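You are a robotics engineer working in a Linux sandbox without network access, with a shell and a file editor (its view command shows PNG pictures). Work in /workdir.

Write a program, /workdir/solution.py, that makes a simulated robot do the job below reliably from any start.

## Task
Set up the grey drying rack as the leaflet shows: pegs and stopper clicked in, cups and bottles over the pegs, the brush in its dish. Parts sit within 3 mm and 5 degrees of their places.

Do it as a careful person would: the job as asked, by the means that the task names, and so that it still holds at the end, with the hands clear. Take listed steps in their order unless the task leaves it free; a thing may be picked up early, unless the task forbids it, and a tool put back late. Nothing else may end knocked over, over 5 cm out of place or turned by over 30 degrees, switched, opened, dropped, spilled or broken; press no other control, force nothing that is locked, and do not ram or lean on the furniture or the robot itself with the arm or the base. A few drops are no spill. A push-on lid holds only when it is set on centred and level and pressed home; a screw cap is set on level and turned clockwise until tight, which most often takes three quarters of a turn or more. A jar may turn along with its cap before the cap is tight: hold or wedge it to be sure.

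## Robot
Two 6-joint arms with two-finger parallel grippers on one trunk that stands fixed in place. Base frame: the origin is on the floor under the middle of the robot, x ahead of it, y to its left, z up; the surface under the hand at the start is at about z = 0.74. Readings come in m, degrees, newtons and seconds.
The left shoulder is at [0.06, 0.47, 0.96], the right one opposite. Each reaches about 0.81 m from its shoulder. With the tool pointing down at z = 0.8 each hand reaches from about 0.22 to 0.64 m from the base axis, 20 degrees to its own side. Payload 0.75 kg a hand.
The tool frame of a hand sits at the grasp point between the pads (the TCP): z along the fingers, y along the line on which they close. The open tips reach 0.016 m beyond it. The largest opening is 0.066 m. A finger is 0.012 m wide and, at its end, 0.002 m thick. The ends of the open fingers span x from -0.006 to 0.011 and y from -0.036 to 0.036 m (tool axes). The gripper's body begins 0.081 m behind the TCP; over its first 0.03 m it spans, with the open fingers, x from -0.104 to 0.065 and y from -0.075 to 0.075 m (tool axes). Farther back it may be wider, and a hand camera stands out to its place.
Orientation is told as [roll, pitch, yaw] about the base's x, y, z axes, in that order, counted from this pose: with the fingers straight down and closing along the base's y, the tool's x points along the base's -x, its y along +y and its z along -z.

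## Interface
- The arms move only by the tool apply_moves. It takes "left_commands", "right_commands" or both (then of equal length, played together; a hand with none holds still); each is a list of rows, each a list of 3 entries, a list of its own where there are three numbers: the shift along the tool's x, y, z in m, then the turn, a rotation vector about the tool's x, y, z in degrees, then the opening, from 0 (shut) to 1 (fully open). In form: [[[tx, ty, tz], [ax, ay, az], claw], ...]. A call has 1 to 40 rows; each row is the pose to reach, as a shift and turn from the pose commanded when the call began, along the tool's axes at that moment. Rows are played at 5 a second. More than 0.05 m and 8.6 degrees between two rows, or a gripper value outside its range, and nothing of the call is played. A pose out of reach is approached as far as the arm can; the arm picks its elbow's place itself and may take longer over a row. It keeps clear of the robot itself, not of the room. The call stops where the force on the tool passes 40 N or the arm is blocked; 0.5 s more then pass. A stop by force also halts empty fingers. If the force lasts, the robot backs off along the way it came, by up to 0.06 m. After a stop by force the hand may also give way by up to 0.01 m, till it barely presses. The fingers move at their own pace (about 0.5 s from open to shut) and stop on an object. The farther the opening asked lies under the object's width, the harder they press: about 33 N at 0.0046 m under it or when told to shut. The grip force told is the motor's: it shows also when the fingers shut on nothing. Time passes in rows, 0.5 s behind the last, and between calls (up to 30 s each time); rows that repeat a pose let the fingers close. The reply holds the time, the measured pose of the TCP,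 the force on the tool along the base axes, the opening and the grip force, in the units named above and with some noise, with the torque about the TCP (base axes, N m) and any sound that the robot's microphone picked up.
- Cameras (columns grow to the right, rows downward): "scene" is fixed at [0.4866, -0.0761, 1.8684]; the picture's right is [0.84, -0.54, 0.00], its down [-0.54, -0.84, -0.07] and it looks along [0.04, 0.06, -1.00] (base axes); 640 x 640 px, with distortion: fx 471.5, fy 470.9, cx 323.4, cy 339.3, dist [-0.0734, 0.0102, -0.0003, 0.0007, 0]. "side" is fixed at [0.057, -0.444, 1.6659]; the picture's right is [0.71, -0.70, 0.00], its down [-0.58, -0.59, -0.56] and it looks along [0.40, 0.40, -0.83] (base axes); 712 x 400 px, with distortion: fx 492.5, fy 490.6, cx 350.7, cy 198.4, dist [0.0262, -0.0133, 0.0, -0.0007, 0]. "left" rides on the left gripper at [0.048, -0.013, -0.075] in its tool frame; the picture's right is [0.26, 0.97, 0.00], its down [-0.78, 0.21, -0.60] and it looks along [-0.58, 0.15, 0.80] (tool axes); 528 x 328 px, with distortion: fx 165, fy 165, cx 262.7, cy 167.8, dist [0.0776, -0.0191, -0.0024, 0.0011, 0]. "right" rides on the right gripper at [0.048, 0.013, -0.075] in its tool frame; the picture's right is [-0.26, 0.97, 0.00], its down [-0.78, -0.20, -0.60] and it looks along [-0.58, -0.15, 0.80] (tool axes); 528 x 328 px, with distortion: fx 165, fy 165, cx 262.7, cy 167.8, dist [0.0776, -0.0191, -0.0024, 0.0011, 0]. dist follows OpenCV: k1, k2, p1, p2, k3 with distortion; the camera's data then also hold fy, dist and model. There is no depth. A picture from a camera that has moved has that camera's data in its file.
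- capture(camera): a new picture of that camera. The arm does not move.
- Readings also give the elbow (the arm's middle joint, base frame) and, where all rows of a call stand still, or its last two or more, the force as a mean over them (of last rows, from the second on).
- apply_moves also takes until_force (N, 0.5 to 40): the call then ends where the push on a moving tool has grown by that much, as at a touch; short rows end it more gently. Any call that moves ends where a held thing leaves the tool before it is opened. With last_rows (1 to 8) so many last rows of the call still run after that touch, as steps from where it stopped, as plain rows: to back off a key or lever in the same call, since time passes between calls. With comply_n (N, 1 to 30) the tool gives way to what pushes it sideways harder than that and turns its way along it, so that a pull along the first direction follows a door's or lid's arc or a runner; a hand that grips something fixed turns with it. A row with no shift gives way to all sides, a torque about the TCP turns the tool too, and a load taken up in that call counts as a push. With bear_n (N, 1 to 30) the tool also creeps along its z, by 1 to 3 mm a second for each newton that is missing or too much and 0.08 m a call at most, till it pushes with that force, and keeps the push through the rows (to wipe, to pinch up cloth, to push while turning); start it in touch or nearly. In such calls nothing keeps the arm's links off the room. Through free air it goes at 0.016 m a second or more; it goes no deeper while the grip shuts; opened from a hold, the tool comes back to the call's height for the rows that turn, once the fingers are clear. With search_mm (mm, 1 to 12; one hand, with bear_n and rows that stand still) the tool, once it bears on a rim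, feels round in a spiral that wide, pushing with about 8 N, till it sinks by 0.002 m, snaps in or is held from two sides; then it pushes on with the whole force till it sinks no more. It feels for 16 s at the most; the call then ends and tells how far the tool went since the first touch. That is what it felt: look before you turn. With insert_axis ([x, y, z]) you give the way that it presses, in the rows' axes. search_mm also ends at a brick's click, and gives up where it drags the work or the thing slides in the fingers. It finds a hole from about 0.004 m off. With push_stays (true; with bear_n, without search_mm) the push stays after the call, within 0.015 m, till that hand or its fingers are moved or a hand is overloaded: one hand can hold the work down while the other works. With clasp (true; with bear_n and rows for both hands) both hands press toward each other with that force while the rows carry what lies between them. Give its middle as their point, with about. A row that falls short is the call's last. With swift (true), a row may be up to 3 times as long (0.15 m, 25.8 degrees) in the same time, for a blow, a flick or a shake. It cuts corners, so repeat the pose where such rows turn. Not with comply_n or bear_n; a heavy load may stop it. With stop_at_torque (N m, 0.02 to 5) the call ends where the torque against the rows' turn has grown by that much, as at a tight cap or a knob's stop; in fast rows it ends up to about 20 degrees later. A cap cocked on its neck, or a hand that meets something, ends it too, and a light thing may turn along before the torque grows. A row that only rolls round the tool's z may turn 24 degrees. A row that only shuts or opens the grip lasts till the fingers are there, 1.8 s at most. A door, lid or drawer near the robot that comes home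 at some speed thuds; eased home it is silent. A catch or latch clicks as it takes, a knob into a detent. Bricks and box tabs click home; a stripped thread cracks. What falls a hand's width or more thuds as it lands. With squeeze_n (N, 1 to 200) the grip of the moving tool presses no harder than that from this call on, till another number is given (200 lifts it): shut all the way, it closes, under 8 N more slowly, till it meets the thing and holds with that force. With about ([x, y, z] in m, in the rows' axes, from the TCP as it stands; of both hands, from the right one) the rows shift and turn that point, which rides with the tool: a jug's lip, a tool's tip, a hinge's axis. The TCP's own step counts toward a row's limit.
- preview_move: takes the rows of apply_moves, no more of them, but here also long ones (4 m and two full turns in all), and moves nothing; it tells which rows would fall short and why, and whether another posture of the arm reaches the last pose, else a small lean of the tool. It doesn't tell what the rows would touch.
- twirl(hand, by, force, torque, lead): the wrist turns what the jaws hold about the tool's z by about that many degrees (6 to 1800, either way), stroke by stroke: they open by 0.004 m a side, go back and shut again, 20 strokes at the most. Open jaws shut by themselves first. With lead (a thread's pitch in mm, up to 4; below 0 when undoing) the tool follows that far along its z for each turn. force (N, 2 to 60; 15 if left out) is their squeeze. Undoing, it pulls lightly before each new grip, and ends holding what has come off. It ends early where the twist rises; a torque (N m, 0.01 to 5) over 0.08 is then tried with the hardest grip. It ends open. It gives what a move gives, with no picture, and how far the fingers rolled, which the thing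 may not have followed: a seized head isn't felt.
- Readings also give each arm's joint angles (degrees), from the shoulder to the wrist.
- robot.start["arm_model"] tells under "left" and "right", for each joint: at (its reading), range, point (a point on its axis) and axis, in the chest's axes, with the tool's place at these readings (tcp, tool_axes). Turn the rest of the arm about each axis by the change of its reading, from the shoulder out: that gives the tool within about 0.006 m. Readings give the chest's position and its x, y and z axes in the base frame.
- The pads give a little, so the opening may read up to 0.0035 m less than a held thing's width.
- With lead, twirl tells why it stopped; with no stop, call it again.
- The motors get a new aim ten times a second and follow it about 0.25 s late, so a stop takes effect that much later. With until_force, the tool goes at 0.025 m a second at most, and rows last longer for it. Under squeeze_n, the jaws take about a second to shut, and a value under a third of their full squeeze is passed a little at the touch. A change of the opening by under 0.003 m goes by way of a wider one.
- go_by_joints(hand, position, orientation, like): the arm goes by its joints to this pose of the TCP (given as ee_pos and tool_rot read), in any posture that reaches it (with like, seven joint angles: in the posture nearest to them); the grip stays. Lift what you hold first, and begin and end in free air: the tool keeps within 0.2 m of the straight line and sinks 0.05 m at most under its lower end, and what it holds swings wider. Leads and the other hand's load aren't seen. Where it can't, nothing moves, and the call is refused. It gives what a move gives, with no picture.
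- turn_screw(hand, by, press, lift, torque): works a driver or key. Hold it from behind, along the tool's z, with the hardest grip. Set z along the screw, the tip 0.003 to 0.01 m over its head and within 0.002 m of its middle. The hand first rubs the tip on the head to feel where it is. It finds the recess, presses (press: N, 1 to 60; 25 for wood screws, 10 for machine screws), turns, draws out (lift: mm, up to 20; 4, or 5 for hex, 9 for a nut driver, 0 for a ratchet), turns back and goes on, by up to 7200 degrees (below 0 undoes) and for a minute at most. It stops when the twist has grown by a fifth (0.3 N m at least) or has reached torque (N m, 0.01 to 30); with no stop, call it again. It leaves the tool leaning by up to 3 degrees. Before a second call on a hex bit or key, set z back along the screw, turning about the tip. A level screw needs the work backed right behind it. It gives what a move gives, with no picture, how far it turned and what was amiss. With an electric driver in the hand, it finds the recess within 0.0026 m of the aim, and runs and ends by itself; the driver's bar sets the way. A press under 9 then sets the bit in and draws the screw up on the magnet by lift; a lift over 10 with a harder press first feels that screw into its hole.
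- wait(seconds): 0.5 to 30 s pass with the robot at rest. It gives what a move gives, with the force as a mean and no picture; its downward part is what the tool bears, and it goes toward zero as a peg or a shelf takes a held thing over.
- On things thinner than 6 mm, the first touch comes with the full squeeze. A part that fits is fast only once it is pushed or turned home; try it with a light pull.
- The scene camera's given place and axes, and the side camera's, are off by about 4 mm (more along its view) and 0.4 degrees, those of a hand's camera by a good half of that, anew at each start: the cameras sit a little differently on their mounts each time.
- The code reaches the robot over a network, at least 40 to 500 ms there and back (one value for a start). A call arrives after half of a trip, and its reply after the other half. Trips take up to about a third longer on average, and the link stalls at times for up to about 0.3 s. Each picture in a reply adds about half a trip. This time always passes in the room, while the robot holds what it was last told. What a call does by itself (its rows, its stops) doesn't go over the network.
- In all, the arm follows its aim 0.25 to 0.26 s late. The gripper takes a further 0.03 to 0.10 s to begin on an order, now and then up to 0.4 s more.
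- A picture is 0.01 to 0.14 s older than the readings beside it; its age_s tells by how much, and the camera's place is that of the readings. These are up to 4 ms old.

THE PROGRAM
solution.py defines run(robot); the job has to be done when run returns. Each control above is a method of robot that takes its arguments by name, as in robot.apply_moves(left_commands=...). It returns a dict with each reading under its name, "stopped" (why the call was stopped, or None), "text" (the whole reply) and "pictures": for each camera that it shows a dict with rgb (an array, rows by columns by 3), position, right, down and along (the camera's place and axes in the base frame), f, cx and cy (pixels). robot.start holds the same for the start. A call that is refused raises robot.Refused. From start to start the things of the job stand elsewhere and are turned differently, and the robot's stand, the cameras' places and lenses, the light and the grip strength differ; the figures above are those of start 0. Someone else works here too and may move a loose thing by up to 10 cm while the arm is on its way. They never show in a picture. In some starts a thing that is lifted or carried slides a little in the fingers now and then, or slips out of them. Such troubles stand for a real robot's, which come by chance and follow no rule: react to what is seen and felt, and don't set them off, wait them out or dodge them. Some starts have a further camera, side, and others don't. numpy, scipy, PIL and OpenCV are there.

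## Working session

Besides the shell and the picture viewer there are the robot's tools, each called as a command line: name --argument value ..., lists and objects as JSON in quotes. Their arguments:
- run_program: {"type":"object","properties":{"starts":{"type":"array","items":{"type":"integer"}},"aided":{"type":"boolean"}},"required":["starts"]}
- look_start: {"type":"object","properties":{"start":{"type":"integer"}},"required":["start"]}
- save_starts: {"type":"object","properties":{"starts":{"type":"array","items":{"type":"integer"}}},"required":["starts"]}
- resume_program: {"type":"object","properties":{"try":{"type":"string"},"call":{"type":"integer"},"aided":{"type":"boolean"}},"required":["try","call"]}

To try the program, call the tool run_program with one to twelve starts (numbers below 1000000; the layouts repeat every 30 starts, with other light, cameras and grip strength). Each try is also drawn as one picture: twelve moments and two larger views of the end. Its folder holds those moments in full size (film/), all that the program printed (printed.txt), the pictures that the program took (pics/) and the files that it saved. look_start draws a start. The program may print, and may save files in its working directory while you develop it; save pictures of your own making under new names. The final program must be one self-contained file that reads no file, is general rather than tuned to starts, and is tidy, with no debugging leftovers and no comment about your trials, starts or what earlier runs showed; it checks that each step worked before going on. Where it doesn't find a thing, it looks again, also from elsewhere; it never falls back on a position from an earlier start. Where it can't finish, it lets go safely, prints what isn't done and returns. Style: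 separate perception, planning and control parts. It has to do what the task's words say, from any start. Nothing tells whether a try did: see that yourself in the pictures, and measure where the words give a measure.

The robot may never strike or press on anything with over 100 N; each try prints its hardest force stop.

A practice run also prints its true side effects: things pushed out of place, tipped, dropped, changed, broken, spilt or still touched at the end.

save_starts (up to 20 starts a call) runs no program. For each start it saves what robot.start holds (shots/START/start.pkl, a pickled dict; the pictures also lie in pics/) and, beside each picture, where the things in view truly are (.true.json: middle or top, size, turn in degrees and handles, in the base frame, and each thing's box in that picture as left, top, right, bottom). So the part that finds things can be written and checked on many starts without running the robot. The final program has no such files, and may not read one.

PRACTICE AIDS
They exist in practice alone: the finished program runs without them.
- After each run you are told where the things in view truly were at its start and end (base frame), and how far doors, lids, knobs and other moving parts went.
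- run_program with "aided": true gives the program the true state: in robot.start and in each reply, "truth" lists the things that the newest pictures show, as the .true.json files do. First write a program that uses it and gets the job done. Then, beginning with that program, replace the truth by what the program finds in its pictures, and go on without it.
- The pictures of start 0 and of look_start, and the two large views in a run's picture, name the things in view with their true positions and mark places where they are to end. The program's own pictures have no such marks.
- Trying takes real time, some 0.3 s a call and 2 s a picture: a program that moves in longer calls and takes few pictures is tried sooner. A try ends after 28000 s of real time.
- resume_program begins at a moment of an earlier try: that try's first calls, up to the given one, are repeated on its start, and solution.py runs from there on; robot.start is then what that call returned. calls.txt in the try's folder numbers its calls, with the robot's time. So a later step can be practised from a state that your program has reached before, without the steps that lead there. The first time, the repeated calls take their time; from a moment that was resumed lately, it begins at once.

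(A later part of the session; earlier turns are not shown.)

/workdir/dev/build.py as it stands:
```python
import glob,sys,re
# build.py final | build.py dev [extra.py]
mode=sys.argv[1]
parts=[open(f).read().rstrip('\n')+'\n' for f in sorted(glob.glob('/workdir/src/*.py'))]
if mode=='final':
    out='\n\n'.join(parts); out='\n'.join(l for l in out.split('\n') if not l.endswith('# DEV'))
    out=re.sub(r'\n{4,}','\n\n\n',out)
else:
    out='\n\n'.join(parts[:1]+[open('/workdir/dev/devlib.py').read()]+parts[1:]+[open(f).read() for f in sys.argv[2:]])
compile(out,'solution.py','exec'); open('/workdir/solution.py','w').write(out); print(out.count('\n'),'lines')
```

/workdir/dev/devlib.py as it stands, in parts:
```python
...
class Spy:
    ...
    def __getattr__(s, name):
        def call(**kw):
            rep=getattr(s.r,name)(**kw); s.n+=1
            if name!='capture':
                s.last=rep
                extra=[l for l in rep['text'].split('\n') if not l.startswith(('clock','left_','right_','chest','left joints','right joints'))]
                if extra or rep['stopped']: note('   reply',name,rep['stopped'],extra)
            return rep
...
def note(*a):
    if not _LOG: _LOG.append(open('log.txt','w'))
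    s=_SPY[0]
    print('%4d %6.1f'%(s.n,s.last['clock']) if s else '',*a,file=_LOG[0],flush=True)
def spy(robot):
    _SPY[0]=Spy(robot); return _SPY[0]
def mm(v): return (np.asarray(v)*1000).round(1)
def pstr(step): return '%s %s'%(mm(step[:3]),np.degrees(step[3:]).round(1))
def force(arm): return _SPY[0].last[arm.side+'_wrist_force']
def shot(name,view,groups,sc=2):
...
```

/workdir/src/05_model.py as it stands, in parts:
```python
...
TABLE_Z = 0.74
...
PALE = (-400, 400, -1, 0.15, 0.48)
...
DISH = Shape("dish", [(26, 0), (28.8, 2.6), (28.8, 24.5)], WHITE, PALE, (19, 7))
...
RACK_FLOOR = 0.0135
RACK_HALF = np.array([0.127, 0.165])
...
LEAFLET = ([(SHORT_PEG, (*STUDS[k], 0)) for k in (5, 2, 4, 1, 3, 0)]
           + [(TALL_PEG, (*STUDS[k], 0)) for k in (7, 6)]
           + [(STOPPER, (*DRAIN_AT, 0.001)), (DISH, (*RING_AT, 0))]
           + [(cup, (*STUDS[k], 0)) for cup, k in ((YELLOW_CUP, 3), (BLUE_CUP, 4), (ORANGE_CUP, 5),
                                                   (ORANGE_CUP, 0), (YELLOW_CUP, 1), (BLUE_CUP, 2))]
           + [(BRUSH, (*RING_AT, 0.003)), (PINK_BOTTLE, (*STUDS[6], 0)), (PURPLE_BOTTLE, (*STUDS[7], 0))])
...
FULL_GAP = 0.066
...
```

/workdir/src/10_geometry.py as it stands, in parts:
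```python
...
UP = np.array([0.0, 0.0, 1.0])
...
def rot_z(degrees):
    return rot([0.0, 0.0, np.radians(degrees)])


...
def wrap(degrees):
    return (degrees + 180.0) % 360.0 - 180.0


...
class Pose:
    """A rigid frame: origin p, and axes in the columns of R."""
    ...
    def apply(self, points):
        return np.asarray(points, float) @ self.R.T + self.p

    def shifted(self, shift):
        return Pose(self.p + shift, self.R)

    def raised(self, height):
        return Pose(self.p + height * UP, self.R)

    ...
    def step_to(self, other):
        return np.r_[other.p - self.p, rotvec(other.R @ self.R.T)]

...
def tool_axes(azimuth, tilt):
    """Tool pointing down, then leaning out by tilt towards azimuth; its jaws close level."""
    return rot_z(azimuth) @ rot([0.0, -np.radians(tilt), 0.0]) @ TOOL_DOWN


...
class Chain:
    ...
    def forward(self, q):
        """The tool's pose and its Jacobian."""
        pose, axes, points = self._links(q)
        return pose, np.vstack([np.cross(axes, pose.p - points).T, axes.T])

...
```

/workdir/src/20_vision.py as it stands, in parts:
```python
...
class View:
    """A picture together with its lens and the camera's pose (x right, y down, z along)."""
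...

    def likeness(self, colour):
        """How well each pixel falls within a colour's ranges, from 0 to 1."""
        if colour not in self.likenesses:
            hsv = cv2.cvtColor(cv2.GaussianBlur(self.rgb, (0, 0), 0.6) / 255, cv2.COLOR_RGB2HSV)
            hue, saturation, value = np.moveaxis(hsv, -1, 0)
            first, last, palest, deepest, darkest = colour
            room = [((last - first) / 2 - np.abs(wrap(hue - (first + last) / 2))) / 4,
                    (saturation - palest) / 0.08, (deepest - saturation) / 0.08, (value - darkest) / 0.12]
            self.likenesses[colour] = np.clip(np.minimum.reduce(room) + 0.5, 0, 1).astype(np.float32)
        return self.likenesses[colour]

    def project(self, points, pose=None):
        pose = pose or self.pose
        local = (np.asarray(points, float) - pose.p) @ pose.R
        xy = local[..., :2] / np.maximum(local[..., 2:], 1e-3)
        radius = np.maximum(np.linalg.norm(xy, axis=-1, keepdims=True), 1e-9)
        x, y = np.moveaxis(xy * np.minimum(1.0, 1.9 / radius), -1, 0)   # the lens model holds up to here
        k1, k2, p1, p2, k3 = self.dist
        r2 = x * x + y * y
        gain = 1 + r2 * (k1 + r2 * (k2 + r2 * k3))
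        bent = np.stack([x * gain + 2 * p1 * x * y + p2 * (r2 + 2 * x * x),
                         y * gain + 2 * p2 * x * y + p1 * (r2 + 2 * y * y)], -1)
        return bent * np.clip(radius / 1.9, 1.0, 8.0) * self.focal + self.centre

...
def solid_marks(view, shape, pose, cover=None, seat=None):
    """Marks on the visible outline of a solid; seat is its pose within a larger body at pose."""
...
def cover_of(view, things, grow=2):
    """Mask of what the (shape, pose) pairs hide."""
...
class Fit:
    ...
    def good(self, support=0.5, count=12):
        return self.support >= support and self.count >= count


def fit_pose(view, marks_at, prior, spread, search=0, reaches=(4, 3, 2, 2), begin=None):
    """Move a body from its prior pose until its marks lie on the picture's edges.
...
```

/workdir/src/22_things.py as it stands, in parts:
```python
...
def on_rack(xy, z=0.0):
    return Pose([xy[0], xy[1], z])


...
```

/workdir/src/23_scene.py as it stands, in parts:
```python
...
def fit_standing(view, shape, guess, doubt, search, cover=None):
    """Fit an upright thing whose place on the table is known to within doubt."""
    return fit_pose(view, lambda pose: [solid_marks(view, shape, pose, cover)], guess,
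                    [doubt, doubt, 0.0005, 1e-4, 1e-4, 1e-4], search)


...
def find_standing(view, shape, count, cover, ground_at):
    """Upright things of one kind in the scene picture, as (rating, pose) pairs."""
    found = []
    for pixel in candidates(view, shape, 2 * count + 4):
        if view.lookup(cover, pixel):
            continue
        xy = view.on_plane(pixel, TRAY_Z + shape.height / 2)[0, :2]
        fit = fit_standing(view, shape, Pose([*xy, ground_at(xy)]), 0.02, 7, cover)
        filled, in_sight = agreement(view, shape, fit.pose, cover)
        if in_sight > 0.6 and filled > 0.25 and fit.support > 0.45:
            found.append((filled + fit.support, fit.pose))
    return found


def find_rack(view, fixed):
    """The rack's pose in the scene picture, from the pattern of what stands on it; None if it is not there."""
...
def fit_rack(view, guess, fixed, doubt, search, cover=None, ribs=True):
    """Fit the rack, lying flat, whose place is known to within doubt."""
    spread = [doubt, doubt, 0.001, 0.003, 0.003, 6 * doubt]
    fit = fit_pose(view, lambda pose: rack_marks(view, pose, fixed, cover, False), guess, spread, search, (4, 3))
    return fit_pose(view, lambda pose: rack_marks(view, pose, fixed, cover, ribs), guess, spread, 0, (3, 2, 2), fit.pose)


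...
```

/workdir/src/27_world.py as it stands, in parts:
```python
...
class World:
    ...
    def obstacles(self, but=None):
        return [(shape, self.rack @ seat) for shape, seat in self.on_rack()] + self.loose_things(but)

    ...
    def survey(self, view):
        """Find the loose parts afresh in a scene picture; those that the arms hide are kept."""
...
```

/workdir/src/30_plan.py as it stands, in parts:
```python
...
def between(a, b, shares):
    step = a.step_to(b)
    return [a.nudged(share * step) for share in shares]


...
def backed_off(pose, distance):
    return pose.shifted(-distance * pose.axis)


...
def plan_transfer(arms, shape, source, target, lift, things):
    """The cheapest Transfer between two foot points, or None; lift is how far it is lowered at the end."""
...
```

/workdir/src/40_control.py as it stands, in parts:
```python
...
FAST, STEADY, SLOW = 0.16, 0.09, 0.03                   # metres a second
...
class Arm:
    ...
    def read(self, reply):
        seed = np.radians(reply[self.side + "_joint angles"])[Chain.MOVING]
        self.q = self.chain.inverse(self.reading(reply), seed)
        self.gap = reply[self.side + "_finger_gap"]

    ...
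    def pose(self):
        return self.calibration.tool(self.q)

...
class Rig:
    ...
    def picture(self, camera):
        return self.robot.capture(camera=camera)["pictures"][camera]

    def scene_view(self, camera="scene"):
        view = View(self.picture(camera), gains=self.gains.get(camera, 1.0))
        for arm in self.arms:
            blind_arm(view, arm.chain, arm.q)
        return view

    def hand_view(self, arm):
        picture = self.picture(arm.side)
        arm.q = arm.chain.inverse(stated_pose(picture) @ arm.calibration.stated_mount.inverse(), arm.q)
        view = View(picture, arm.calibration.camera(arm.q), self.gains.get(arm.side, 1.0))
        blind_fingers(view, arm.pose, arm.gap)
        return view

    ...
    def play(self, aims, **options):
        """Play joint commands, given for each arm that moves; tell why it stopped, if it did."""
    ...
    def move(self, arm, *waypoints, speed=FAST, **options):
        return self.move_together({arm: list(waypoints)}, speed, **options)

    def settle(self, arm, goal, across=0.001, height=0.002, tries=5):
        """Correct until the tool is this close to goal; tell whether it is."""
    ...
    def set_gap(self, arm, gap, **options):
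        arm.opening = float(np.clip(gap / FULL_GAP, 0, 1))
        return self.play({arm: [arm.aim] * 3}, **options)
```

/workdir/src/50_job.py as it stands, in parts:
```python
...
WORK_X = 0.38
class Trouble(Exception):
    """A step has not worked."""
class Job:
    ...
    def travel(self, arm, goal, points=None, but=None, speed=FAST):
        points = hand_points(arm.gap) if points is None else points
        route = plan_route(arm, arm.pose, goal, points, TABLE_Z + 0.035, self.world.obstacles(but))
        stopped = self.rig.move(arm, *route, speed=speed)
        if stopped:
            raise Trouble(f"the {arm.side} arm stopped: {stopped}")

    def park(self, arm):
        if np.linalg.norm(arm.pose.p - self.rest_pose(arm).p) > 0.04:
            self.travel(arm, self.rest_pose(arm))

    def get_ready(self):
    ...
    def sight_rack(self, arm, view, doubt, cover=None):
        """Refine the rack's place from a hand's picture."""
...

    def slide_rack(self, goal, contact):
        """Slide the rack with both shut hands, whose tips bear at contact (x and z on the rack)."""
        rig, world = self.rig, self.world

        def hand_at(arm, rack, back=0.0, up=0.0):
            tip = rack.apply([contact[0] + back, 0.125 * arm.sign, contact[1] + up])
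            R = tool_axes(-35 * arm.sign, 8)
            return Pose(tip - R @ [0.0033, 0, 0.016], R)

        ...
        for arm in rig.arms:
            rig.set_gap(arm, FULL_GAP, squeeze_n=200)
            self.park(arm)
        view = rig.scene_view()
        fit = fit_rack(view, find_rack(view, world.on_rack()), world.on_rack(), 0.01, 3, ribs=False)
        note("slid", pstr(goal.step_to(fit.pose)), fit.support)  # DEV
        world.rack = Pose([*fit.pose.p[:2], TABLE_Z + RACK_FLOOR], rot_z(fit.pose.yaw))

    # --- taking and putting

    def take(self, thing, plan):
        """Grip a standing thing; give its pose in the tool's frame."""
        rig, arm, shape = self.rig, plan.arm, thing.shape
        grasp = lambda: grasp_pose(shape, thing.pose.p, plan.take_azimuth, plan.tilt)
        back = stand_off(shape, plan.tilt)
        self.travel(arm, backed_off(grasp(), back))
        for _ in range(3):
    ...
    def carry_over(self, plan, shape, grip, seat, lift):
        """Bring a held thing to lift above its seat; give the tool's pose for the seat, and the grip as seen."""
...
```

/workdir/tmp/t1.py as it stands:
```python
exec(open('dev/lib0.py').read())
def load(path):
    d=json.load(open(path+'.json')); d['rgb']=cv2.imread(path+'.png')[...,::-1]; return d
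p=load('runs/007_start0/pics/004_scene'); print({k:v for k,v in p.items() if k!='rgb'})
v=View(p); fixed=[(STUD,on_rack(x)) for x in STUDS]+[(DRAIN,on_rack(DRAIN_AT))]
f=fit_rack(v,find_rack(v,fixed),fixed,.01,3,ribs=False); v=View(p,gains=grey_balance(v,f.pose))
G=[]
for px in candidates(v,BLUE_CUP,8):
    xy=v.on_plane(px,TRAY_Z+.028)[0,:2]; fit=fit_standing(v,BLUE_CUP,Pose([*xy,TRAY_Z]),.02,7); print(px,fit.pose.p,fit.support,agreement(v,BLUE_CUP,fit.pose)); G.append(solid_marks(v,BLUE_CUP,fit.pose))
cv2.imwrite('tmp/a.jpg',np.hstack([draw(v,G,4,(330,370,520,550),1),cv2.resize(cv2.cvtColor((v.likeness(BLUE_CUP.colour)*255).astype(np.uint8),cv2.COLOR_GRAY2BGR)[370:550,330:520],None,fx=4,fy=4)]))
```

View /workdir/tmp/a.jpg

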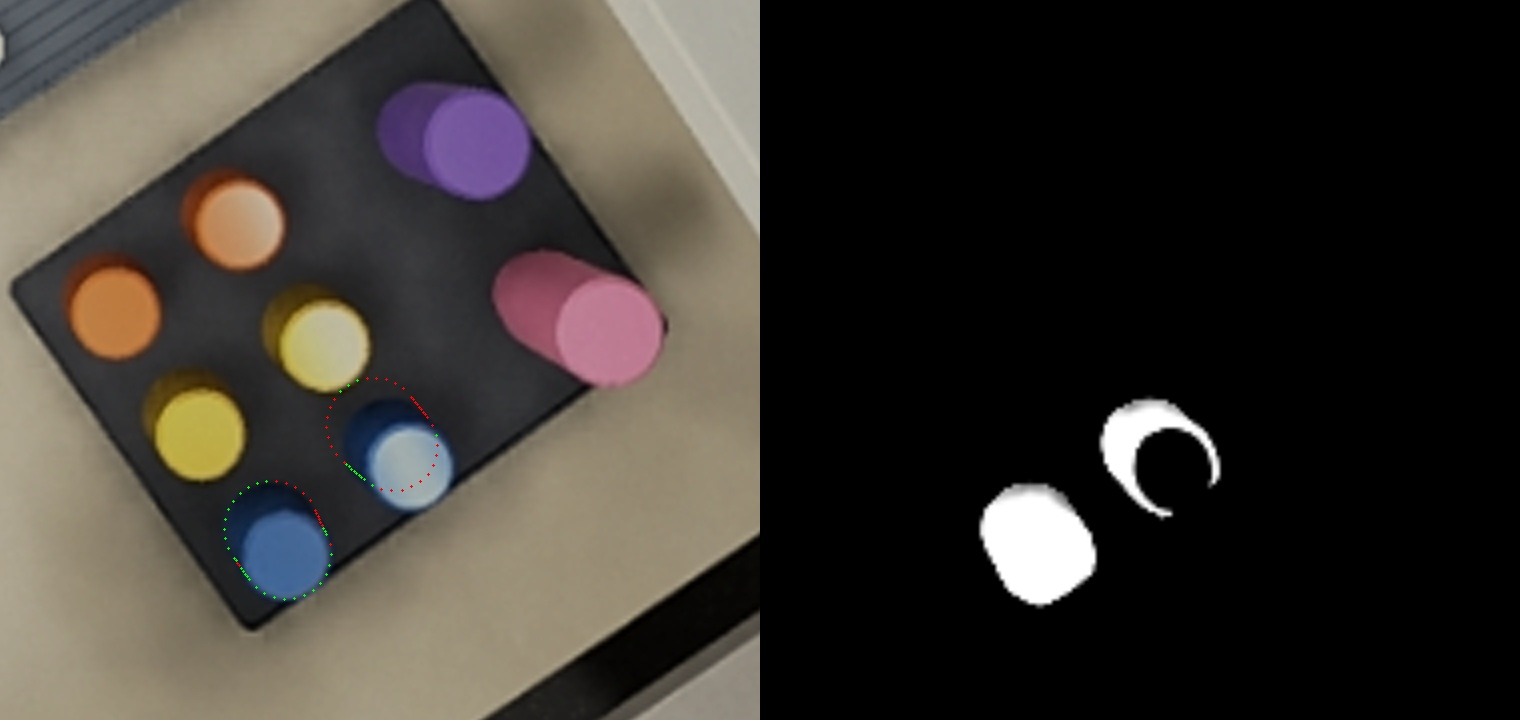

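```bash
cd /workdir; python - <<'E'
import re
p='src/20_vision.py'; s=open(p).read()
old=s[s.index("    def likeness(self, colour):"):s.index("    def project(self")]
new='''    def likeness(self, colour):
        """How well each pixel falls within a colour's ranges, from 0 to 1; glare within a patch counts too."""
        if colour not in self.likenesses:
            hsv = cv2.cvtColor(cv2.GaussianBlur(self.rgb, (0, 0), 0.6) / 255, cv2.COLOR_RGB2HSV)
            hue, saturation, value = np.moveaxis(hsv, -1, 0)
            first, last, palest, deepest, darkest = colour
            room = [((last - first) / 2 - np.abs(wrap(hue - (first + last) / 2))) / 4,
                    (saturation - palest) / 0.08, (deepest - saturation) / 0.08, (value - darkest) / 0.12]
            likeness = np.clip(np.minimum.reduce(room) + 0.5, 0, 1).astype(np.float32)
            if colour is not PALE:
                patches = np.zeros_like(self.blind)
                for outline in cv2.findContours((likeness > 0.5).astype(np.uint8), cv2.RETR_EXTERNAL,
                                                cv2.CHAIN_APPROX_SIMPLE)[0]:
                    if cv2.contourArea(outline) > 20:
                        cv2.fillConvexPoly(patches, cv2.convexHull(outline), 1)
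                likeness[(patches > 0) & (value > 0.62) & (saturation < palest + 0.04)] = 1
            self.likenesses[colour] = likeness
        return self.likenesses[colour]

'''
s=s.replace(old,new); open(p,'w').write(s)
p='src/23_scene.py'; s=open(p).read()
s=s.replace("0.02, 7, cover)","0.02, 9, cover)"); open(p,'w').write(s)
E
python tmp/t1.py | tail -4; python tmp/sc.py | cut -c1-170
cat > tmp/t2.py <<'E'
exec(open('dev/lib0.py').read())
import os
ims=[]
for f in sorted(glob.glob('runs/007_start0/pics/*_left.png')):
    d=json.load(open(f[:-4]+'.json')); d['rgb']=cv2.imread(f)[...,::-1]; v=View(d)
    out=[]
    for xy in ((.59,.27),(.662,.277)):
        fit=fit_standing(v,DISH,Pose([*xy,.744]),.01,25); out.append('%.2f/%d'%(fit.support,fit.count))
    print(os.path.basename(f)[:3],(v.pose.p*1000).round(),out,end=' | ')
E
python tmp/t2.py | fold -w 240
```

```text
[398. 506.] [ 0.47 -0.43  0.74] 0.8666666666666667 (0.9356793761253357, 1.0)
[429. 483.] [ 0.56 -0.42  0.74] 0.6 (0.8553640246391296, 1.0)
[387. 269.] [0.75 0.05 0.74] 0.3695652173913043 (0.060797616839408875, 1.0)
[423. 326.] [ 0.75 -0.11  0.74] 0.5217391304347826 (0.0717020109295845, 1.0)
0 rack [2.07 6.19] -0.0 s0.96 17 min ['short peg 1.16', 'short peg 0.82'] rej ['dish 1.04'] t1.0
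1 rack [-0.74 -6.97] -0.3 s0.85 14 min ['short peg 1.66', 'short peg 1.59'] rej ['short peg 1.14'] t1.0
2 rack [3.73 5.3 ] -0.1 s0.72 18 min ['blue cup 1.43', 'short peg 1.15'] rej [] t1.0
3 rack [-2.83  3.69] 0.3 s0.81 14 min ['short peg 1.17', 'short peg 1.14'] rej [] t1.0
4 rack [0.57 5.02] -0.5 s0.68 19 min ['blue cup 1.52', 'short peg 1.18'] rej ['short peg 0.84'] t0.9
5 rack [15.66 -4.68] 0.2 s0.70 14 min ['short peg 1.11', 'short peg 1.01'] rej [] t0.9
6 rack [ 5.91 -3.66] -0.7 s0.82 18 min ['short peg 1.64', 'short peg 1.53'] rej [] t0.8
7 rack [ 4.24 -0.23] 0.4 s0.70 16 min ['short peg 1.22', 'short peg 0.98'] rej [] t0.9
8 rack [12.37 13.75] 0.2 s0.78 15 min ['dish 1.53', 'blue cup 1.44'] rej [] t1.0
9 rack [ 0.55 -4.02] 0.2 s0.71 16 min ['stopper 1.44', 'short peg 1.08'] rej [] t1.0
10 rack [ 8.26 -3.26] -0.3 s0.75 18 min ['short peg 1.40', 'short peg 1.35'] rej ['short peg 1.14'] t1.0
11 rack [11.79 11.46] 0.3 s0.83 13 min ['short peg 1.14', 'short peg 1.09'] rej ['dish 0.88'] t0.9
12 rack [-0.72  1.06] 0.5 s0.75 13 min ['dish 1.61', 'short peg 1.11'] rej [] t0.9
13 rack [-1.71  0.19] -0.6 s0.73 19 min ['stopper 1.42', 'short peg 1.10'] rej ['dish 0.99', 'short peg 0.94'] t1.0
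14 rack [-7.05  7.25] -0.1 s0.77 14 min ['blue cup 1.59', 'short peg 1.09'] rej [] t1.0
15 rack [-0.    1.45] -0.4 s0.74 16 min ['stopper 1.43', 'short peg 1.26'] rej [] t0.9
16 rack [0.18 0.34] 0.1 s0.80 16 min ['dish 1.65', 'blue cup 1.59'] rej ['short peg 1.12', 'short peg 0.80'] t1.0
17 rack [6.18 1.1 ] -0.1 s0.73 12 min ['short peg 1.18', 'short peg 0.93'] rej ['dish 0.91'] t0.9
18 rack [8.96 1.42] -0.4 s0.82 13 min ['short peg 1.69', 'stopper 1.63'] rej ['short peg 1.09'] t0.9
19 rack [-1.71 -1.2 ] 0.0 s0.76 13 min ['short peg 1.11', 'short peg 0.81'] rej [] t0.9
20 rack [-3.97 -1.18] -0.1 s0.78 18 min ['tall peg 1.14', 'short peg 1.02'] rej ['dish 0.88'] t0.9
21 rack [19.11 -5.27] 0.4 s0.80 13 min ['short peg 1.69', 'stopper 1.67'] rej ['short peg 1.07', 'short peg 0.82'] t0.8
22 rack [81.43 -5.22] 0.4 s0.46 16 min ['yellow cup 1.46', 'short peg 0.98'] rej ['brush 1.22', 'short peg 0.92'] t1.0
23 rack [-1.96  5.14] -0.2 s0.71 18 min ['orange cup 0.97', 'short peg 0.96'] rej [] t0.9
24 rack [-2.05 -2.44] -0.6 s0.76 19 min ['short peg 1.10', 'short peg 0.92'] rej [] t1.0
25 rack [12.55 -1.99] 0.3 s0.87 11 min ['blue cup 1.58', 'short peg 1.27'] rej ['dish 0.83'] t1.0
26 rack [4.61 6.34] 0.6 s0.86 14 min ['short peg 1.37', 'short peg 1.13'] rej [] t1.1
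27 rack [0.83 8.98] 0.2 s0.79 19 min ['brush 1.59', 'blue cup 1.39'] rej ['short peg 1.13'] t1.2
28 rack [14.4   6.14] 0.1 s0.83 14 min ['pink bottle 1.64', 'short peg 0.95'] rej [] t1.0
29 rack [ 1.51 -2.8 ] -0.0 s0.79 11 min ['short peg 0.97', 'short peg 0.79'] rej [] t1.0
000 [ 333.  161. 1059.] ['0.74/25', '0.15/5'] | 008 [238. 288. 984.] ['0.91/39', '0.65/28'] | 010 [371.  48. 958.] ['0.17/8', '0.16/6'] | 013 [399. 118. 932.] ['0.33/23', '0.43/30'] | 015 [319.  28. 888.] ['0.19/10', '0.06/2'] | 018 [409.  
93. 896.] ['0.00/0', '0.00/0'] | 020 [265. -21. 880.] ['0.00/0', '0.68/19'] | 023 [433. 185. 907.] ['0.00/0', '0.00/0'] | 025 [251. 124. 879.] ['0.16/7', '0.28/11'] | 028 [426.  73. 830.] ['0.00/0', '0.00/0'] | 079 [334. 275. 865.] ['0.37/1
8', '0.60/28'] | 088 [360. 270. 839.] ['0.51/28', '0.36/17'] | 090 [446.  23. 855.] ['0.00/0', '0.00/0'] | 097 [448.  22. 846.] ['0.00/0', '0.00/0'] | 116 [451.  17. 829.] ['0.00/0', '0.00/0'] | 121 [434.  33. 856.] ['0.00/0', '0.00/0'] | 1
24 [358. 358. 875.] ['0.98/56', '0.20/9'] | 130 [371. 353. 852.] ['0.17/9', '0.27/13'] | 133 [375.  25. 866.] ['0.00/0', '0.00/0'] | 137 [378.  22. 857.] ['0.00/0', '0.00/0'] | 152 [379.  19. 843.] ['0.00/0', '0.00/0'] | 157 [371.  31. 873.
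] ['0.00/0', '0.00/0'] | 159 [358. 420. 876.] ['0.00/0', '0.28/12'] | 167 [372. 417. 852.] ['0.00/0', '0.00/0'] | 170 [453.  92. 870.] ['0.00/0', '0.00/0'] | 172 [452.  93. 860.] ['0.00/0', '0.00/0'] | 187 [456.  89. 845.] ['0.00/0', '0.00/
0'] | 193 [448.  99. 878.] ['0.00/0', '0.00/0'] | 195 [433. 283. 882.] ['0.88/64', '0.30/19'] | 204 [441. 279. 857.] ['0.18/14', '0.13/8'] | 206 [375.  96. 876.] ['0.00/0', '0.00/0'] | 209 [377.  96. 865.] ['0.00/0', '0.00/0'] | 223 [376.  
96. 844.] ['0.00/0', '0.00/0'] | 228 [368. 106. 882.] ['0.00/0', '0.00/0'] | 
```

```bash
cd /workdir; python - <<'E'
import cv2,numpy as np
ims=[cv2.imread(f'runs/007_start0/pics/{n}_left.png')[::-1,::-1] for n in ('195','204')]
cv2.imwrite('tmp/a.jpg',cv2.resize(np.hstack(ims),None,fx=1.3,fy=1.3))
E
grep -v reply runs/007_start0/log.txt | sed -n '/ 162 /,/ 176 /p' | cut -c1-150; ls runs/007_start0/film; cat runs/007_start0/printed.txt | head
```

```text
 162  313.8 result [ 2.8 -1.5  2.1] [ 2.1 -0.1  0. ] 0.53
 162  313.8 rack seen [ 0.2 -0.1 -0.7] [ 0.1 -0.   0. ] 0.59 373
 162  313.8 plan left 15 -24.288588298166744 -47.8117385462224
 164  318.1 take short peg [-0.6  1.7 -0.6] 1.00 90 [0.88 1.  ]
 165  322.0 approach [-0.5  0.1 -1.2] [-0.1 -0.1  0.2]
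 169  327.3 at grasp [-0.9  0.5 -0.7] [ 0.1 -0.1  0. ]
 170  329.2 gap 16.0 expected 17.2 [-2.7  0.1 -0.3] [ 0.2  0.4 -0.3]
 172  330.8 held [-0.   0.2  0.3] [ 0.5  0.1 -0.1] 0.97 64 gap 16.0 sd [ 0.2  0.1  0.5 24.3 22.1]
 174  335.0 held [-0.1 -0.  -0.1] [-0.1 -0.2  0. ] 0.94 62 gap 16.0 sd [ 0.2  0.2  0.5 27.5 19.9]
 174  335.0 rack seen [ 0.1 -0.3  0. ] [0. 0. 0.] 0.77 272
 176  338.9 over [ 0.6 -0.2 -0.7] [ 0.  -0.3 -0.1]
00_0s.png
01_11s.png
02_43s.png
03_66s.png
04_97s.png
05_121s.png
06_148s.png
07_174s.png
08_223s.png
09_263s.png
10_329s.png
11_372s.png
```

View /workdir/tmp/a.jpg

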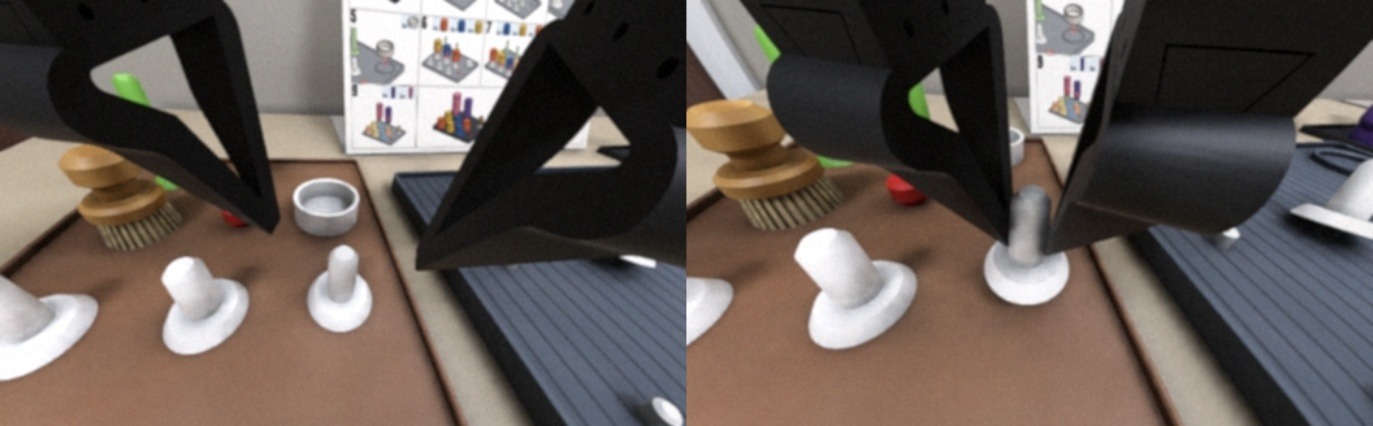

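```bash
cd /workdir; python - <<'E'
p='dev/devlib.py'; s=open(p).read()
s=s.replace("'chest','left joints','right joints'))]","'chest','left joints','right joints','stops so far'))]")
s+='''
class _P(pickle.Pickler):
    def persistent_id(s,o):
        if isinstance(o,Spy): return ('spy',)
        if isinstance(o,(type,Shape)):
            for k,v in globals().items():
                if v is o: return ('g',k)
class _U(pickle.Unpickler):
    def persistent_load(s,i): return _SPY[0] if i[0]=='spy' else globals()[i[1]]
def checkpoint(job,name=''):
    os.makedirs('ck',exist_ok=True); _P(open('ck/%d.pkl'%_SPY[0].n,'wb')).dump(job); note('CHECKPOINT',_SPY[0].n,name)
def restore(robot,run,n):
    spy(robot).n=n
    return _U(open('/workdir/runs/%s/ck/%d.pkl'%(run,n),'rb')).load()
'''
open(p,'w').write(s)
p='src/50_job.py'; s=open(p).read()
old=s[s.index("    def slide_rack(self"):s.index("    # --- taking and putting")]
new='''    def locate_rack(self):
        """Find the rack afresh in a scene picture."""
        world = self.world
        view = self.rig.scene_view()
        guess = find_rack(view, world.on_rack())
        fit = guess and fit_rack(view, guess, world.on_rack(), 0.01, 3, ribs=False)
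        note("rack located", fit and (mm(fit.pose.p), round(fit.pose.yaw, 1), round(fit.support, 2)))  # DEV
        if not (fit and fit.good(0.5)):
            raise Trouble("the rack cannot be made out")
        world.rack = Pose([*fit.pose.p[:2], TABLE_Z + RACK_FLOOR], rot_z(fit.pose.yaw))
        return view

    def draw_rack(self, goal):
        """Pinch the middle of the front rim and draw the rack to goal."""
        rig, world, arm = self.rig, self.world, self.rig.left

        def pinch(rack):
            R = tool_axes(rack.yaw - 90, 10)
            return Pose(rack.apply([0.002 - RACK_HALF[0], 0, 0.0015]) - R @ [0.0033, 0, 0.016], R)

        rig.set_gap(arm, 0.02)
        self.travel(arm, pinch(world.rack).raised(0.025))
        self.sight_rack(arm, rig.hand_view(arm), 0.004)
        rig.settle(arm, pinch(world.rack).raised(0.008), 0.002)
        rig.settle(arm, pinch(world.rack), 0.002, 0.001)
        note("at rim", pstr(pinch(world.rack).step_to(arm.pose)), force(arm))  # DEV
        rig.set_gap(arm, 0.0)
        note("pinched", pstr(pinch(world.rack).step_to(arm.pose)), force(arm), mm(arm.gap))  # DEV
        for rack in between(world.rack, goal, (0.1, 0.25, 0.5, 0.75, 1.0)):
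            rig.move(arm, pinch(rack), speed=0.05, free=False)
            note("draw", pstr(pinch(rack).step_to(arm.pose)), force(arm), mm(arm.gap), np.degrees(arm.aim - arm.q))  # DEV
        rig.set_gap(arm, 0.014)
        rig.move(arm, arm.pose.raised(0.04), speed=STEADY)
        world.rack = goal
        rig.set_gap(arm, FULL_GAP)
        self.park(arm)
        self.locate_rack()

'''
s=s.replace(old,new); open(p,'w').write(s)
E
cat > dev/e6.py <<'E'
def press_test(job,arm,goal,method):
    rig=job.rig; rig.heard=''
    down=(arm.chain.forward(arm.aim)[0].R.T@arm.chain.forward(arm.q)[0].R@arm.pose.R.T@-UP).tolist()
    if method=='search':
        rig.play({arm:[arm.aim]*10},bear_n=18,search_mm=3,insert_axis=down)
    elif method=='comply':
        rig.play({arm:[arm.aim]*20},bear_n=18,comply_n=2,insert_axis=down)
    elif method=='bear':
        rig.play({arm:[arm.aim]*20},bear_n=18,insert_axis=down)
    else:
        bias=np.zeros(3)
        for z in (9,6,3,0,-3,-6,-8,-10,-12,-12,-12,-12):
            st=rig.move(arm,goal.raised(z/1000).shifted(bias),speed=SLOW,free=False)
            e=goal.step_to(arm.pose); note('down',z,mm(bias),pstr(e),force(arm),mm(arm.gap),'lead',np.degrees(arm.aim-arm.q))
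            if st or 'snap' in rig.heard: break
            if z<8: bias[:2]-=0.7*e[:2]
    note('pressed',method,pstr(goal.step_to(arm.pose)),force(arm),mm(arm.gap),'snap' in rig.heard)
def run(robot):
    job=Job(spy(robot)); rig,world=job.rig,job.world
    job.get_ready()
    checkpoint(job,'ready')
    job.draw_rack(Pose([WORK_X,0.01,world.rack.p[2]]))
    checkpoint(job,'drawn')
    for (shape,seat),method in zip(LEAFLET,['own','own','own','search','search','search']):
        world.survey(rig.scene_view())
        thing=min((t for t in world.loose if t.shape is shape),key=lambda t:t.pose.p[0])
        plan=plan_transfer(rig.arms,shape,thing.pose.p,world.rack.apply(seat),0.03,world.obstacles(thing)); arm=plan.arm
        note('plan',arm.side,plan.tilt,plan.take_azimuth,plan.put_azimuth)
        grip=job.take(thing,plan)
        goal,grip=job.carry_over(plan,shape,grip,seat,0.015)
        checkpoint(job,'over')
        press_test(job,arm,goal,method)
        rig.set_gap(arm,0.04); note('opened',pstr(goal.step_to(arm.pose)),force(arm))
        rig.move(arm,backed_off(goal,0.04),speed=STEADY); rig.set_gap(arm,FULL_GAP); note('backed',pstr(backed_off(goal,0.04).step_to(arm.pose)),force(arm))
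        view=rig.hand_view(arm); job.sight_rack(arm,view,0.003,cover_of(view,[(shape,world.rack@Pose(seat))],4)); want=world.rack@Pose(seat)
        f=fit_pose(view,lambda p:[solid_marks(view,shape,p)],want,[.004]*3+[.05,.05,1e-4],8); note('result',pstr(want.step_to(f.pose)),f.support); shot('result',view,[solid_marks(view,shape,f.pose)])
        world.fitted.append((shape,Pose(seat)))
    job.park(arm)
E
python dev/build.py dev dev/e6.py
```

```text
1481 lines
```

run_program --starts '[0]'

```text
start 0: the program ran to its end; ended at 419 s after 216 calls; force stops 0; side effects: none; picture: runs/008_start0/film.png
truly, at the start (base frame, m): grey drying rack middle [0.534, 0.021, 0.753], turned -90.0 degrees; yellow espresso cup middle [0.463, -0.351, 0.772], turned -88.0 degrees; blue espresso cup middle [0.467, -0.434, 0.772], turned -88.0 degrees; orange espresso cup middle [0.46, -0.268, 0.772], turned -88.0 degrees; orange espresso cup middle [0.546, -0.265, 0.772], turned -88.0 degrees; yellow espresso cup middle [0.549, -0.348, 0.772], turned -88.0 degrees; blue espresso cup middle [0.553, -0.431, 0.772], turned -88.0 degrees; pink drinking bottle middle [0.674, -0.403, 0.814], turned -88.0 degrees; purple drinking bottle middle [0.669, -0.283, 0.814], turned -88.0 degrees; white brush dish middle [0.588, 0.264, 0.756], turned -92.0 degrees; round pot brush middle [0.588, 0.409, 0.777], turned -92.0 degrees; short white peg middle [0.438, 0.422, 0.766], turned -92.0 degrees; short white peg middle [0.436, 0.344, 0.766], turned -92.0 degrees; short white peg middle [0.433, 0.266, 0.766], turned -92.0 degrees; short white peg middle [0.51, 0.42, 0.766], turned -92.0 degrees; short white peg middle [0.508, 0.342, 0.766], turned -92.0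 degrees
truly, at the end (base frame, m): grey drying rack middle [0.408, 0.024, 0.753], turned -86.0 degrees; yellow espresso cup middle [0.463, -0.351, 0.772], turned -88.0 degrees; blue espresso cup middle [0.467, -0.434, 0.772], turned -88.0 degrees; orange espresso cup middle [0.46, -0.268, 0.772], turned -88.0 degrees; orange espresso cup middle [0.546, -0.265, 0.772], turned -88.0 degrees; yellow espresso cup middle [0.549, -0.348, 0.772], turned -88.0 degrees; blue espresso cup middle [0.553, -0.431, 0.772], turned -88.0 degrees; pink drinking bottle middle [0.674, -0.403, 0.814], turned -88.0 degrees; purple drinking bottle middle [0.669, -0.283, 0.814], turned -88.0 degrees; white brush dish middle [0.588, 0.264, 0.756], turned -92.0 degrees; round pot brush middle [0.588, 0.409, 0.777], turned -92.0 degrees; short white peg middle [0.404, 0.061, 0.777], turned -134.0 degrees; short white peg middle [0.328, -0.026, 0.777], turned -138.0 degrees; short white peg middle [0.41, -0.02, 0.776], turned -118.0 degrees; short white peg middle [0.316, 0.138, 0.776], turned -132.0 degrees; short white peg middle [0.404, 0.136, 0.782], turned -121.0 degrees
```

```bash
cd /workdir; sed -n '/ready/,$p' runs/008_start0/log.txt | grep -vE "take |held|approach|at grasp|gap .* expected" | cut -c1-330
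```

```text
  44   90.5 CHECKPOINT 44 ready
  47   97.8 rack seen [ 0.7 -0.6  0. ] [-0.1  0.   0. ] 0.90 244
  50  103.5 at rim [ 0.5 -1.   0.2] [-0.2  0.   0.1] [7.1, -8.6, -5.0]
  51  105.2 pinched [-2.4 -1.8  0.3] [ 0.1  0.2 -0. ] [9.0, -10.9, -0.1] 3.8
  52  106.8 draw [10.6  3.1  0.4] [-0.5 -0.9  0. ] [18.1, -18.5, -2.1] 4.0 [ 1.17 -2.19  0.5   0.16  0.39  1.19]
  53  109.0 draw [22.4 10.2  0.5] [-0.4 -1.6  0.2] [20.2, -16.0, -1.8] 4.0 [ 2.38 -2.14  0.24  0.82  0.81  1.96]
  54  111.9 draw [30.4 14.1  1. ] [-0.  -1.2  1.5] [17.9, -13.1, -1.9] 3.8 [ 3.36 -2.32  0.66  1.05 -0.04  1.31]
  55  115.0 draw [32.2 15.   1.2] [ 0.1 -1.2  2.7] [16.8, -8.8, -0.2] 3.8 [ 3.64 -1.99  0.06  1.33  0.1   0.21]
  56  118.1 draw [31.7 11.6  1.5] [ 0.1 -0.7  3.6] [11.7, -5.9, -0.9] 3.8 [ 3.62 -2.1   0.37  1.09 -0.36 -0.64]
  61  128.8 rack located (array([409.9,  30.6, 753.4]), 4.1, 0.91)
  61  128.8 CHECKPOINT 61 drawn
  62  128.8 plan left 15 -28.07421052356908 -54.097078462678795
  73  151.1 rack seen [ 0.7 -0.3  0.4] [-0.1  0.1 -0. ] 0.90 209
  76  156.4 over [0.2 0.1 1. ] [ 0.   0.1 -0.1]
  77  156.4 rack seen [-0.1 -0.2  0.4] [-0.1  0.   0. ] 0.92 197
  79  159.8 over [ 0.6 -0.4  1.8] [ 0.1 -0.2  0.1]
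  79  159.8 CHECKPOINT 79 over
  80  161.3 down 9 [0. 0. 0.] [-1.2 -0.1  8.3] [ 0.  -0.   0.1] [0.8, -1.8, 5.6] 16.0 lead [-0.26 -0.5   0.03  0.23 -0.36 -0.42]
  81  162.7 down 6 [0. 0. 0.] [-1.3  0.1  7. ] [-0.2 -0.1 -0. ] [-2.7, 3.7, 5.2] 16.0 lead [-0.22 -0.18 -0.62  0.06 -0.13 -0.2 ]
  82  164.1 down 3 [ 0.9 -0.1  0. ] [-1.2 -0.   6.4] [-0.2 -0.1 -0.1] [-3.8, 5.8, 8.0] 16.0 lead [-0.27  0.15 -0.81 -0.11 -0.11 -0.15]
  83  165.7 down 0 [ 1.7 -0.   0. ] [-1.1 -0.1  4.7] [-0.1 -0.  -0.1] [-11.1, 14.7, 10.7] 16.0 lead [-0.34  0.28 -0.84 -0.08 -0.32 -0.23]
  84  167.2    reply apply_moves None ['heard: snap']
  84  167.2 down -3 [2.5 0.1 0. ] [-0.8 -0.4  0.7] [-0.   0.  -0.1] [-11.7, 15.6, 9.3] 16.0 lead [-0.4   0.11 -0.75 -0.02 -0.52 -0.3 ]
  84  167.2 pressed own [-0.8 -0.4  0.7] [-0.   0.  -0.1] [-11.7, 15.6, 9.3] 16.0 True
  85  169.0 opened [ 0.9  1.4 -4.8] [ 0.3  0.2 -0.1] [-9.6, 12.8, 3.0]
  87  172.8 backed [-1.4  1.2 -3.4] [ 0.4  0.1 -0. ] [13.0, -17.9, -4.8]
  88  172.8 rack seen [0.2 0.2 0.3] [-0.1  0.  -0. ] 0.92 303
  88  172.8 result [-0.2 -0.1  0.1] [ 0.9  1.  -0. ] 0.8421052631578947
  89  172.8 plan left 15 -17.641306674520237 -61.214699282275426
  99  195.5 rack seen [-0.3 -0.4  0.4] [-0.1  0.  -0. ] 0.90 266
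 100  197.9 over [-0.3 -0.1 -1.4] [ 0.1  0.1 -0.1]
 101  197.9 rack seen [0.  0.3 0.4] [-0.1  0.   0. ] 0.89 241
 101  197.9 over [ 0.8  0.1 -1.9] [ 0.1 -0.1 -0.1]
 101  197.9 CHECKPOINT 101 over
 102  200.0 down 9 [0. 0. 0.] [ 0.2 -1.9 10.4] [-0.2 -0.4  0. ] [-2.1, 4.7, 6.0] 16.0 lead [-0.07 -0.36 -0.35  0.5   0.01 -0.31]
 103  201.5 down 6 [0. 0. 0.] [-0.  -1.9 10.2] [-0.2 -0.3 -0.1] [-2.3, 5.2, 8.2] 16.0 lead [-0.24 -0.07 -0.32  0.32 -0.3  -0.22]
 104  203.1 down 3 [0.  1.3 0. ] [-0.1 -2.4  9.7] [-0.4 -0.3 -0.1] [-2.0, 2.4, 9.6] 16.0 lead [-0.31 -0.    0.05  0.2  -0.53 -0.21]
 105  204.8 down 0 [0.1 3.  0. ] [-0.2 -2.4  5.5] [-0.6 -0.4 -0.2] [-0.3, -2.2, 8.1] 16.0 lead [-0.42 -0.29  0.3   0.23 -0.28 -0.27]
 106  206.6 down -3 [0.2 4.7 0. ] [-0.3 -1.8  2.6] [-1.1 -0.5 -0.3] [-2.5, 4.3, 6.9] 16.0 lead [-0.42 -0.23  0.12 -0.08  0.25  0.  ]
 107  208.3 down -6 [0.5 5.9 0. ] [-0.4 -1.8  2.5] [-1.2 -0.6 -0.4] [3.1, -7.2, 11.4] 16.0 lead [-0.51 -0.01  0.24 -0.25  0.11  0.01]
 108  210.2 down -8 [0.8 7.2 0. ] [-0.6 -1.5  2.4] [-1.6 -0.8 -0.4] [2.0, -6.3, 9.4] 16.0 lead [-0.63  0.27  0.02 -0.09  0.46 -0.16]
 109  212.1 down -10 [1.2 8.2 0. ] [-0.5 -1.4  2.2] [-1.8 -0.8 -0.3] [0.1, -3.7, 13.0] 16.0 lead [-0.69  0.44  0.04 -0.02  0.63 -0.27]
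 110  214.0 down -12 [1.6 9.2 0. ] [-0.5 -1.4  2.3] [-1.8 -0.7 -0.3] [1.0, -6.9, 13.8] 16.0 lead [-0.76  0.54  0.31 -0.26  0.27 -0.37]
 111  216.1 down -12 [ 1.9 10.2  0. ] [-0.7 -1.2  2.2] [-1.9 -0.8 -0.5] [-2.0, 1.6, 8.7] 16.0 lead [-0.84  0.5   0.34 -0.31  0.39 -0.22]
 112  218.3 down -12 [ 2.5 11.   0. ] [-0.8 -0.9  2.1] [-2.1 -1.  -0.5] [0.9, -4.4, 9.4] 16.0 lead [-0.96  0.58  0.08 -0.16  0.88 -0.37]
 113  220.4 down -12 [ 3.  11.7  0. ] [-0.9 -1.   2.1] [-2.  -1.  -0.6] [-2.1, -2.6, 9.2] 16.0 lead [-1.05  0.48  0.29 -0.16  0.67 -0.36]
 113  220.4 pressed own [-0.9 -1.   2.1] [-2.  -1.  -0.6] [-2.1, -2.6, 9.2] 16.0 False
 114  222.2 opened [ 0.3  6.5 -6.9] [-0.7 -0.4 -0.3] [-0.5, -1.3, 2.7]
 116  226.0 backed [ 1.5  1.  -3.3] [0.2 0.1 0.1] [1.4, -3.1, -5.3]
 117  226.0 rack seen [0.2 0.1 0.5] [-0.1  0.   0. ] 0.91 342
 117  226.0 result [0.1 0.2 1.6] [3.  0.1 0. ] 0.9166666666666666
 118  226.0 plan left 20 -6.338549728607877 -49.3739553773743
 128  249.7 rack seen [-0.2  0.2  0.1] [-0.   0.1  0. ] 0.87 334
 130  253.5 over [0.6 0.2 0.4] [-0.3  0.2  0.2]
 131  253.5 rack seen [-0.1  0.1  0.2] [-0.1  0.2 -0. ] 0.84 325
 132  255.5 over [-0.2 -0.1 -0. ] [ 0.1  0.  -0.2]
 132  255.5 CHECKPOINT 132 over
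 133  257.1 down 9 [0. 0. 0.] [-0.  -0.6  8.5] [ 0.2 -0.   0.5] [-6.3, 7.8, 3.2] 16.0 lead [-0.06 -0.41 -0.32  0.43 -0.32 -0.71]
 134  258.4 down 6 [0. 0. 0.] [-0.5 -1.2  6.8] [ 0.2 -0.1  0.4] [-1.8, 2.9, 6.1] 16.4 lead [-0.22 -0.3  -0.25  0.74 -0.49 -0.93]
 135  259.7 down 3 [0.3 0.8 0. ] [ 0.1 -1.7  6.2] [-0.1 -0.2  0.4] [-1.6, 1.2, 7.2] 16.4 lead [-0.28 -0.12 -0.14  0.62 -0.48 -0.91]
 136  261.4 down 0 [0.3 2.1 0. ] [ 0.5 -2.2  4.9] [-0.2 -0.4  0.4] [-2.1, 1.2, 9.6] 16.0 lead [-0.39 -0.12  0.17  0.71 -0.6  -1.11]
 137  263.1 down -3 [-0.   3.6  0. ] [ 0.5 -2.   3.3] [-0.5 -0.5  0.2] [1.5, -2.4, 9.3] 16.0 lead [-0.42 -0.06  0.26  0.45 -0.45 -0.77]
 138  264.9 down -6 [-0.3  5.   0. ] [ 0.5 -1.6  2.3] [-1.1 -0.6 -0.1] [0.8, -3.3, 9.8] 16.0 lead [-0.33  0.18  0.09 -0.31 -0.01  0.11]
 139  266.7 down -8 [-0.7  6.1  0. ] [ 0.2 -1.5  2.1] [-1.2 -0.9 -0.2] [-2.8, 2.9, 11.6] 16.0 lead [-0.48  0.36  0.06 -0.12  0.15 -0.16]
 140  268.6 down -10 [-0.8  7.2  0. ] [ 0.2 -1.4  2. ] [-1.4 -0.9 -0.2] [-0.6, -0.6, 12.8] 16.0 lead [-0.49  0.48  0.24 -0.27 -0.06 -0.  ]
 141  270.6 down -12 [-0.9  8.2  0. ] [ 0.2 -1.4  1.9] [-1.4 -0.9 -0.4] [-1.4, -0.2, 15.0] 16.0 lead [-0.53  0.57  0.5  -0.53 -0.42  0.22]
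 142  272.6 down -12 [-1.1  9.2  0. ] [-0.2 -1.2  1.6] [-1.5 -1.2 -0.3] [-0.5, -1.1, 15.2] 16.0 lead [-0.71  0.55  0.35 -0.01  0.06 -0.26]
 143  274.5 down -12 [-1. 10.  0.] [-0.2 -1.   1.6] [-1.6 -1.  -0.4] [0.3, -3.2, 14.1] 16.0 lead [-0.71  0.49  0.47 -0.26  0.16 -0.07]
 144  276.5 down -12 [-0.8 10.7  0. ] [-0.4 -0.9  1.4] [-1.7 -1.3 -0.5] [1.8, -6.0, 12.1] 16.0 lead [-0.85  0.49  0.33 -0.07  0.51 -0.33]
 144  276.5 pressed own [-0.4 -0.9  1.4] [-1.7 -1.3 -0.5] [1.8, -6.0, 12.1] 16.0 False
 145  278.2 opened [-3.1  7.4 -9.6] [-0.4 -0.4 -0.3] [-1.6, -1.9, 4.6]
 147  281.8 backed [-0.6  0.5  1.5] [0.  0.1 0.1] [4.4, -4.5, -6.6]
 148  281.8 rack seen [ 0.1 -0.3  0.1] [-0.   0.1  0. ] 0.86 443
 148  281.8 result [-0.1  0.2  1.1] [3.2 1.3 0. ] 0.8829787234042553
 149  281.8 plan left 15 -24.224320787512823 -57.19562261361314
 159  302.2 rack seen [-0.2  0.1  0.6] [-0.1  0.  -0. ] 0.85 283
 164  310.4 over [-0.8 -1.1  1.1] [ 0.1  0.1 -0.2]
 165  310.4 rack seen [-0.1 -0.2  0.4] [-0.1  0.  -0. ] 0.83 241
 165  310.4 over [ 0.3 -0.3  0.4] [-0.3 -0.3 -0.2]
 165  310.4 CHECKPOINT 165 over
 166  318.2 pressed search [-1.3 -0.  -0.1] [-2.5 -2.   0.3] [-2.5, 2.9, 1.8] 16.0 True
 167  320.0 opened [-1.3 -0.  -0.1] [-2.5 -2.   0.3] [-1.7, 2.8, -1.1]
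 169  323.5 backed [ 0.3  0.1 -2. ] [ 0.2  0.2 -0.3] [-0.9, -0.9, -6.3]
 170  323.5 rack seen [ 0.1 -0.2  0.6] [-0.1  0.   0. ] 0.89 461
 170  323.5 result [ 0.2 -0.2  0. ] [ 0.1  0.3 -0. ] 0.8865979381443299
 171  323.5 plan left 20 -15.273453731039817 -43.40977701463762
 184  348.6 rack seen [-0.1  0.7 -0.2] [-0.1  0.  -0. ] 0.85 320
 186  352.5 over [ 0.3  0.2 -0.4] [-0.1  0.1 -0.1]
 187  352.5 rack seen [ 0.1  0.  -0.2] [-0.  -0.   0.1] 0.84 277
 189  355.9 over [-0.2  0.8 -0.5] [ 0.1  0.2 -0.1]
 189  355.9 CHECKPOINT 189 over
 190  367.4 pressed search [ 5.6 -5.9  5.6] [-3.7 -3.8 -0.3] [-3.3, 3.7, 2.5] 16.0 False
 191  369.2 opened [ 5.4 -6.7  5.8] [-3.8 -3.6 -0.4] [-1.9, 1.2, 0.6]
 193  372.7 backed [-1.   0.7 -1.8] [-0.1  0.2  0.1] [5.5, -4.7, -6.3]
 194  372.7 rack seen [ 0.1 -0.1 -0.4] [-0.1  0.1 -0.2] 0.86 381
 194  372.7 result [ 1.5 -2.1  3.9] [ 2.6 -2.7  0. ] 0.494949494949495
 195  372.7 plan left 20 -5.6225763361233705 -51.66410626975907
 207  396.8 rack seen [-0.2  0.2  0.6] [0.  0.  0.1] 0.62 119
 208  399.4 over [ 0.2  0.5 -0.8] [-0.2  0.2 -0.1]
 209  399.4 rack seen [-0.3 -0.1  0.6] [0. 0. 0.] 0.64 112
 210  401.5 over [-1.  -0.2 -0.5] [ 0.1  0.2 -0.1]
 210  401.5 CHECKPOINT 210 over
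 211  408.7 pressed search [-1.  -0.8 -0.1] [-2.6 -2.1  0.6] [-1.0, 0.3, 4.0] 16.0 True
 212  410.4 opened [-1.1 -0.8 -0.1] [-2.7 -2.1  0.7] [1.0, -0.7, -0.9]
 214  413.8 backed [ 0.6  1.9 -0.7] [ 0.1  0.4 -0.3] [0.2, -0.9, -7.5]
 215  413.8 rack seen [-0.3 -0.1  0.7] [-0.   0.  -0.1] 0.78 329
 215  413.8 result [ 0.6 -0.7 -0.1] [ 0.7  0.2 -0. ] 0.9895833333333334
```

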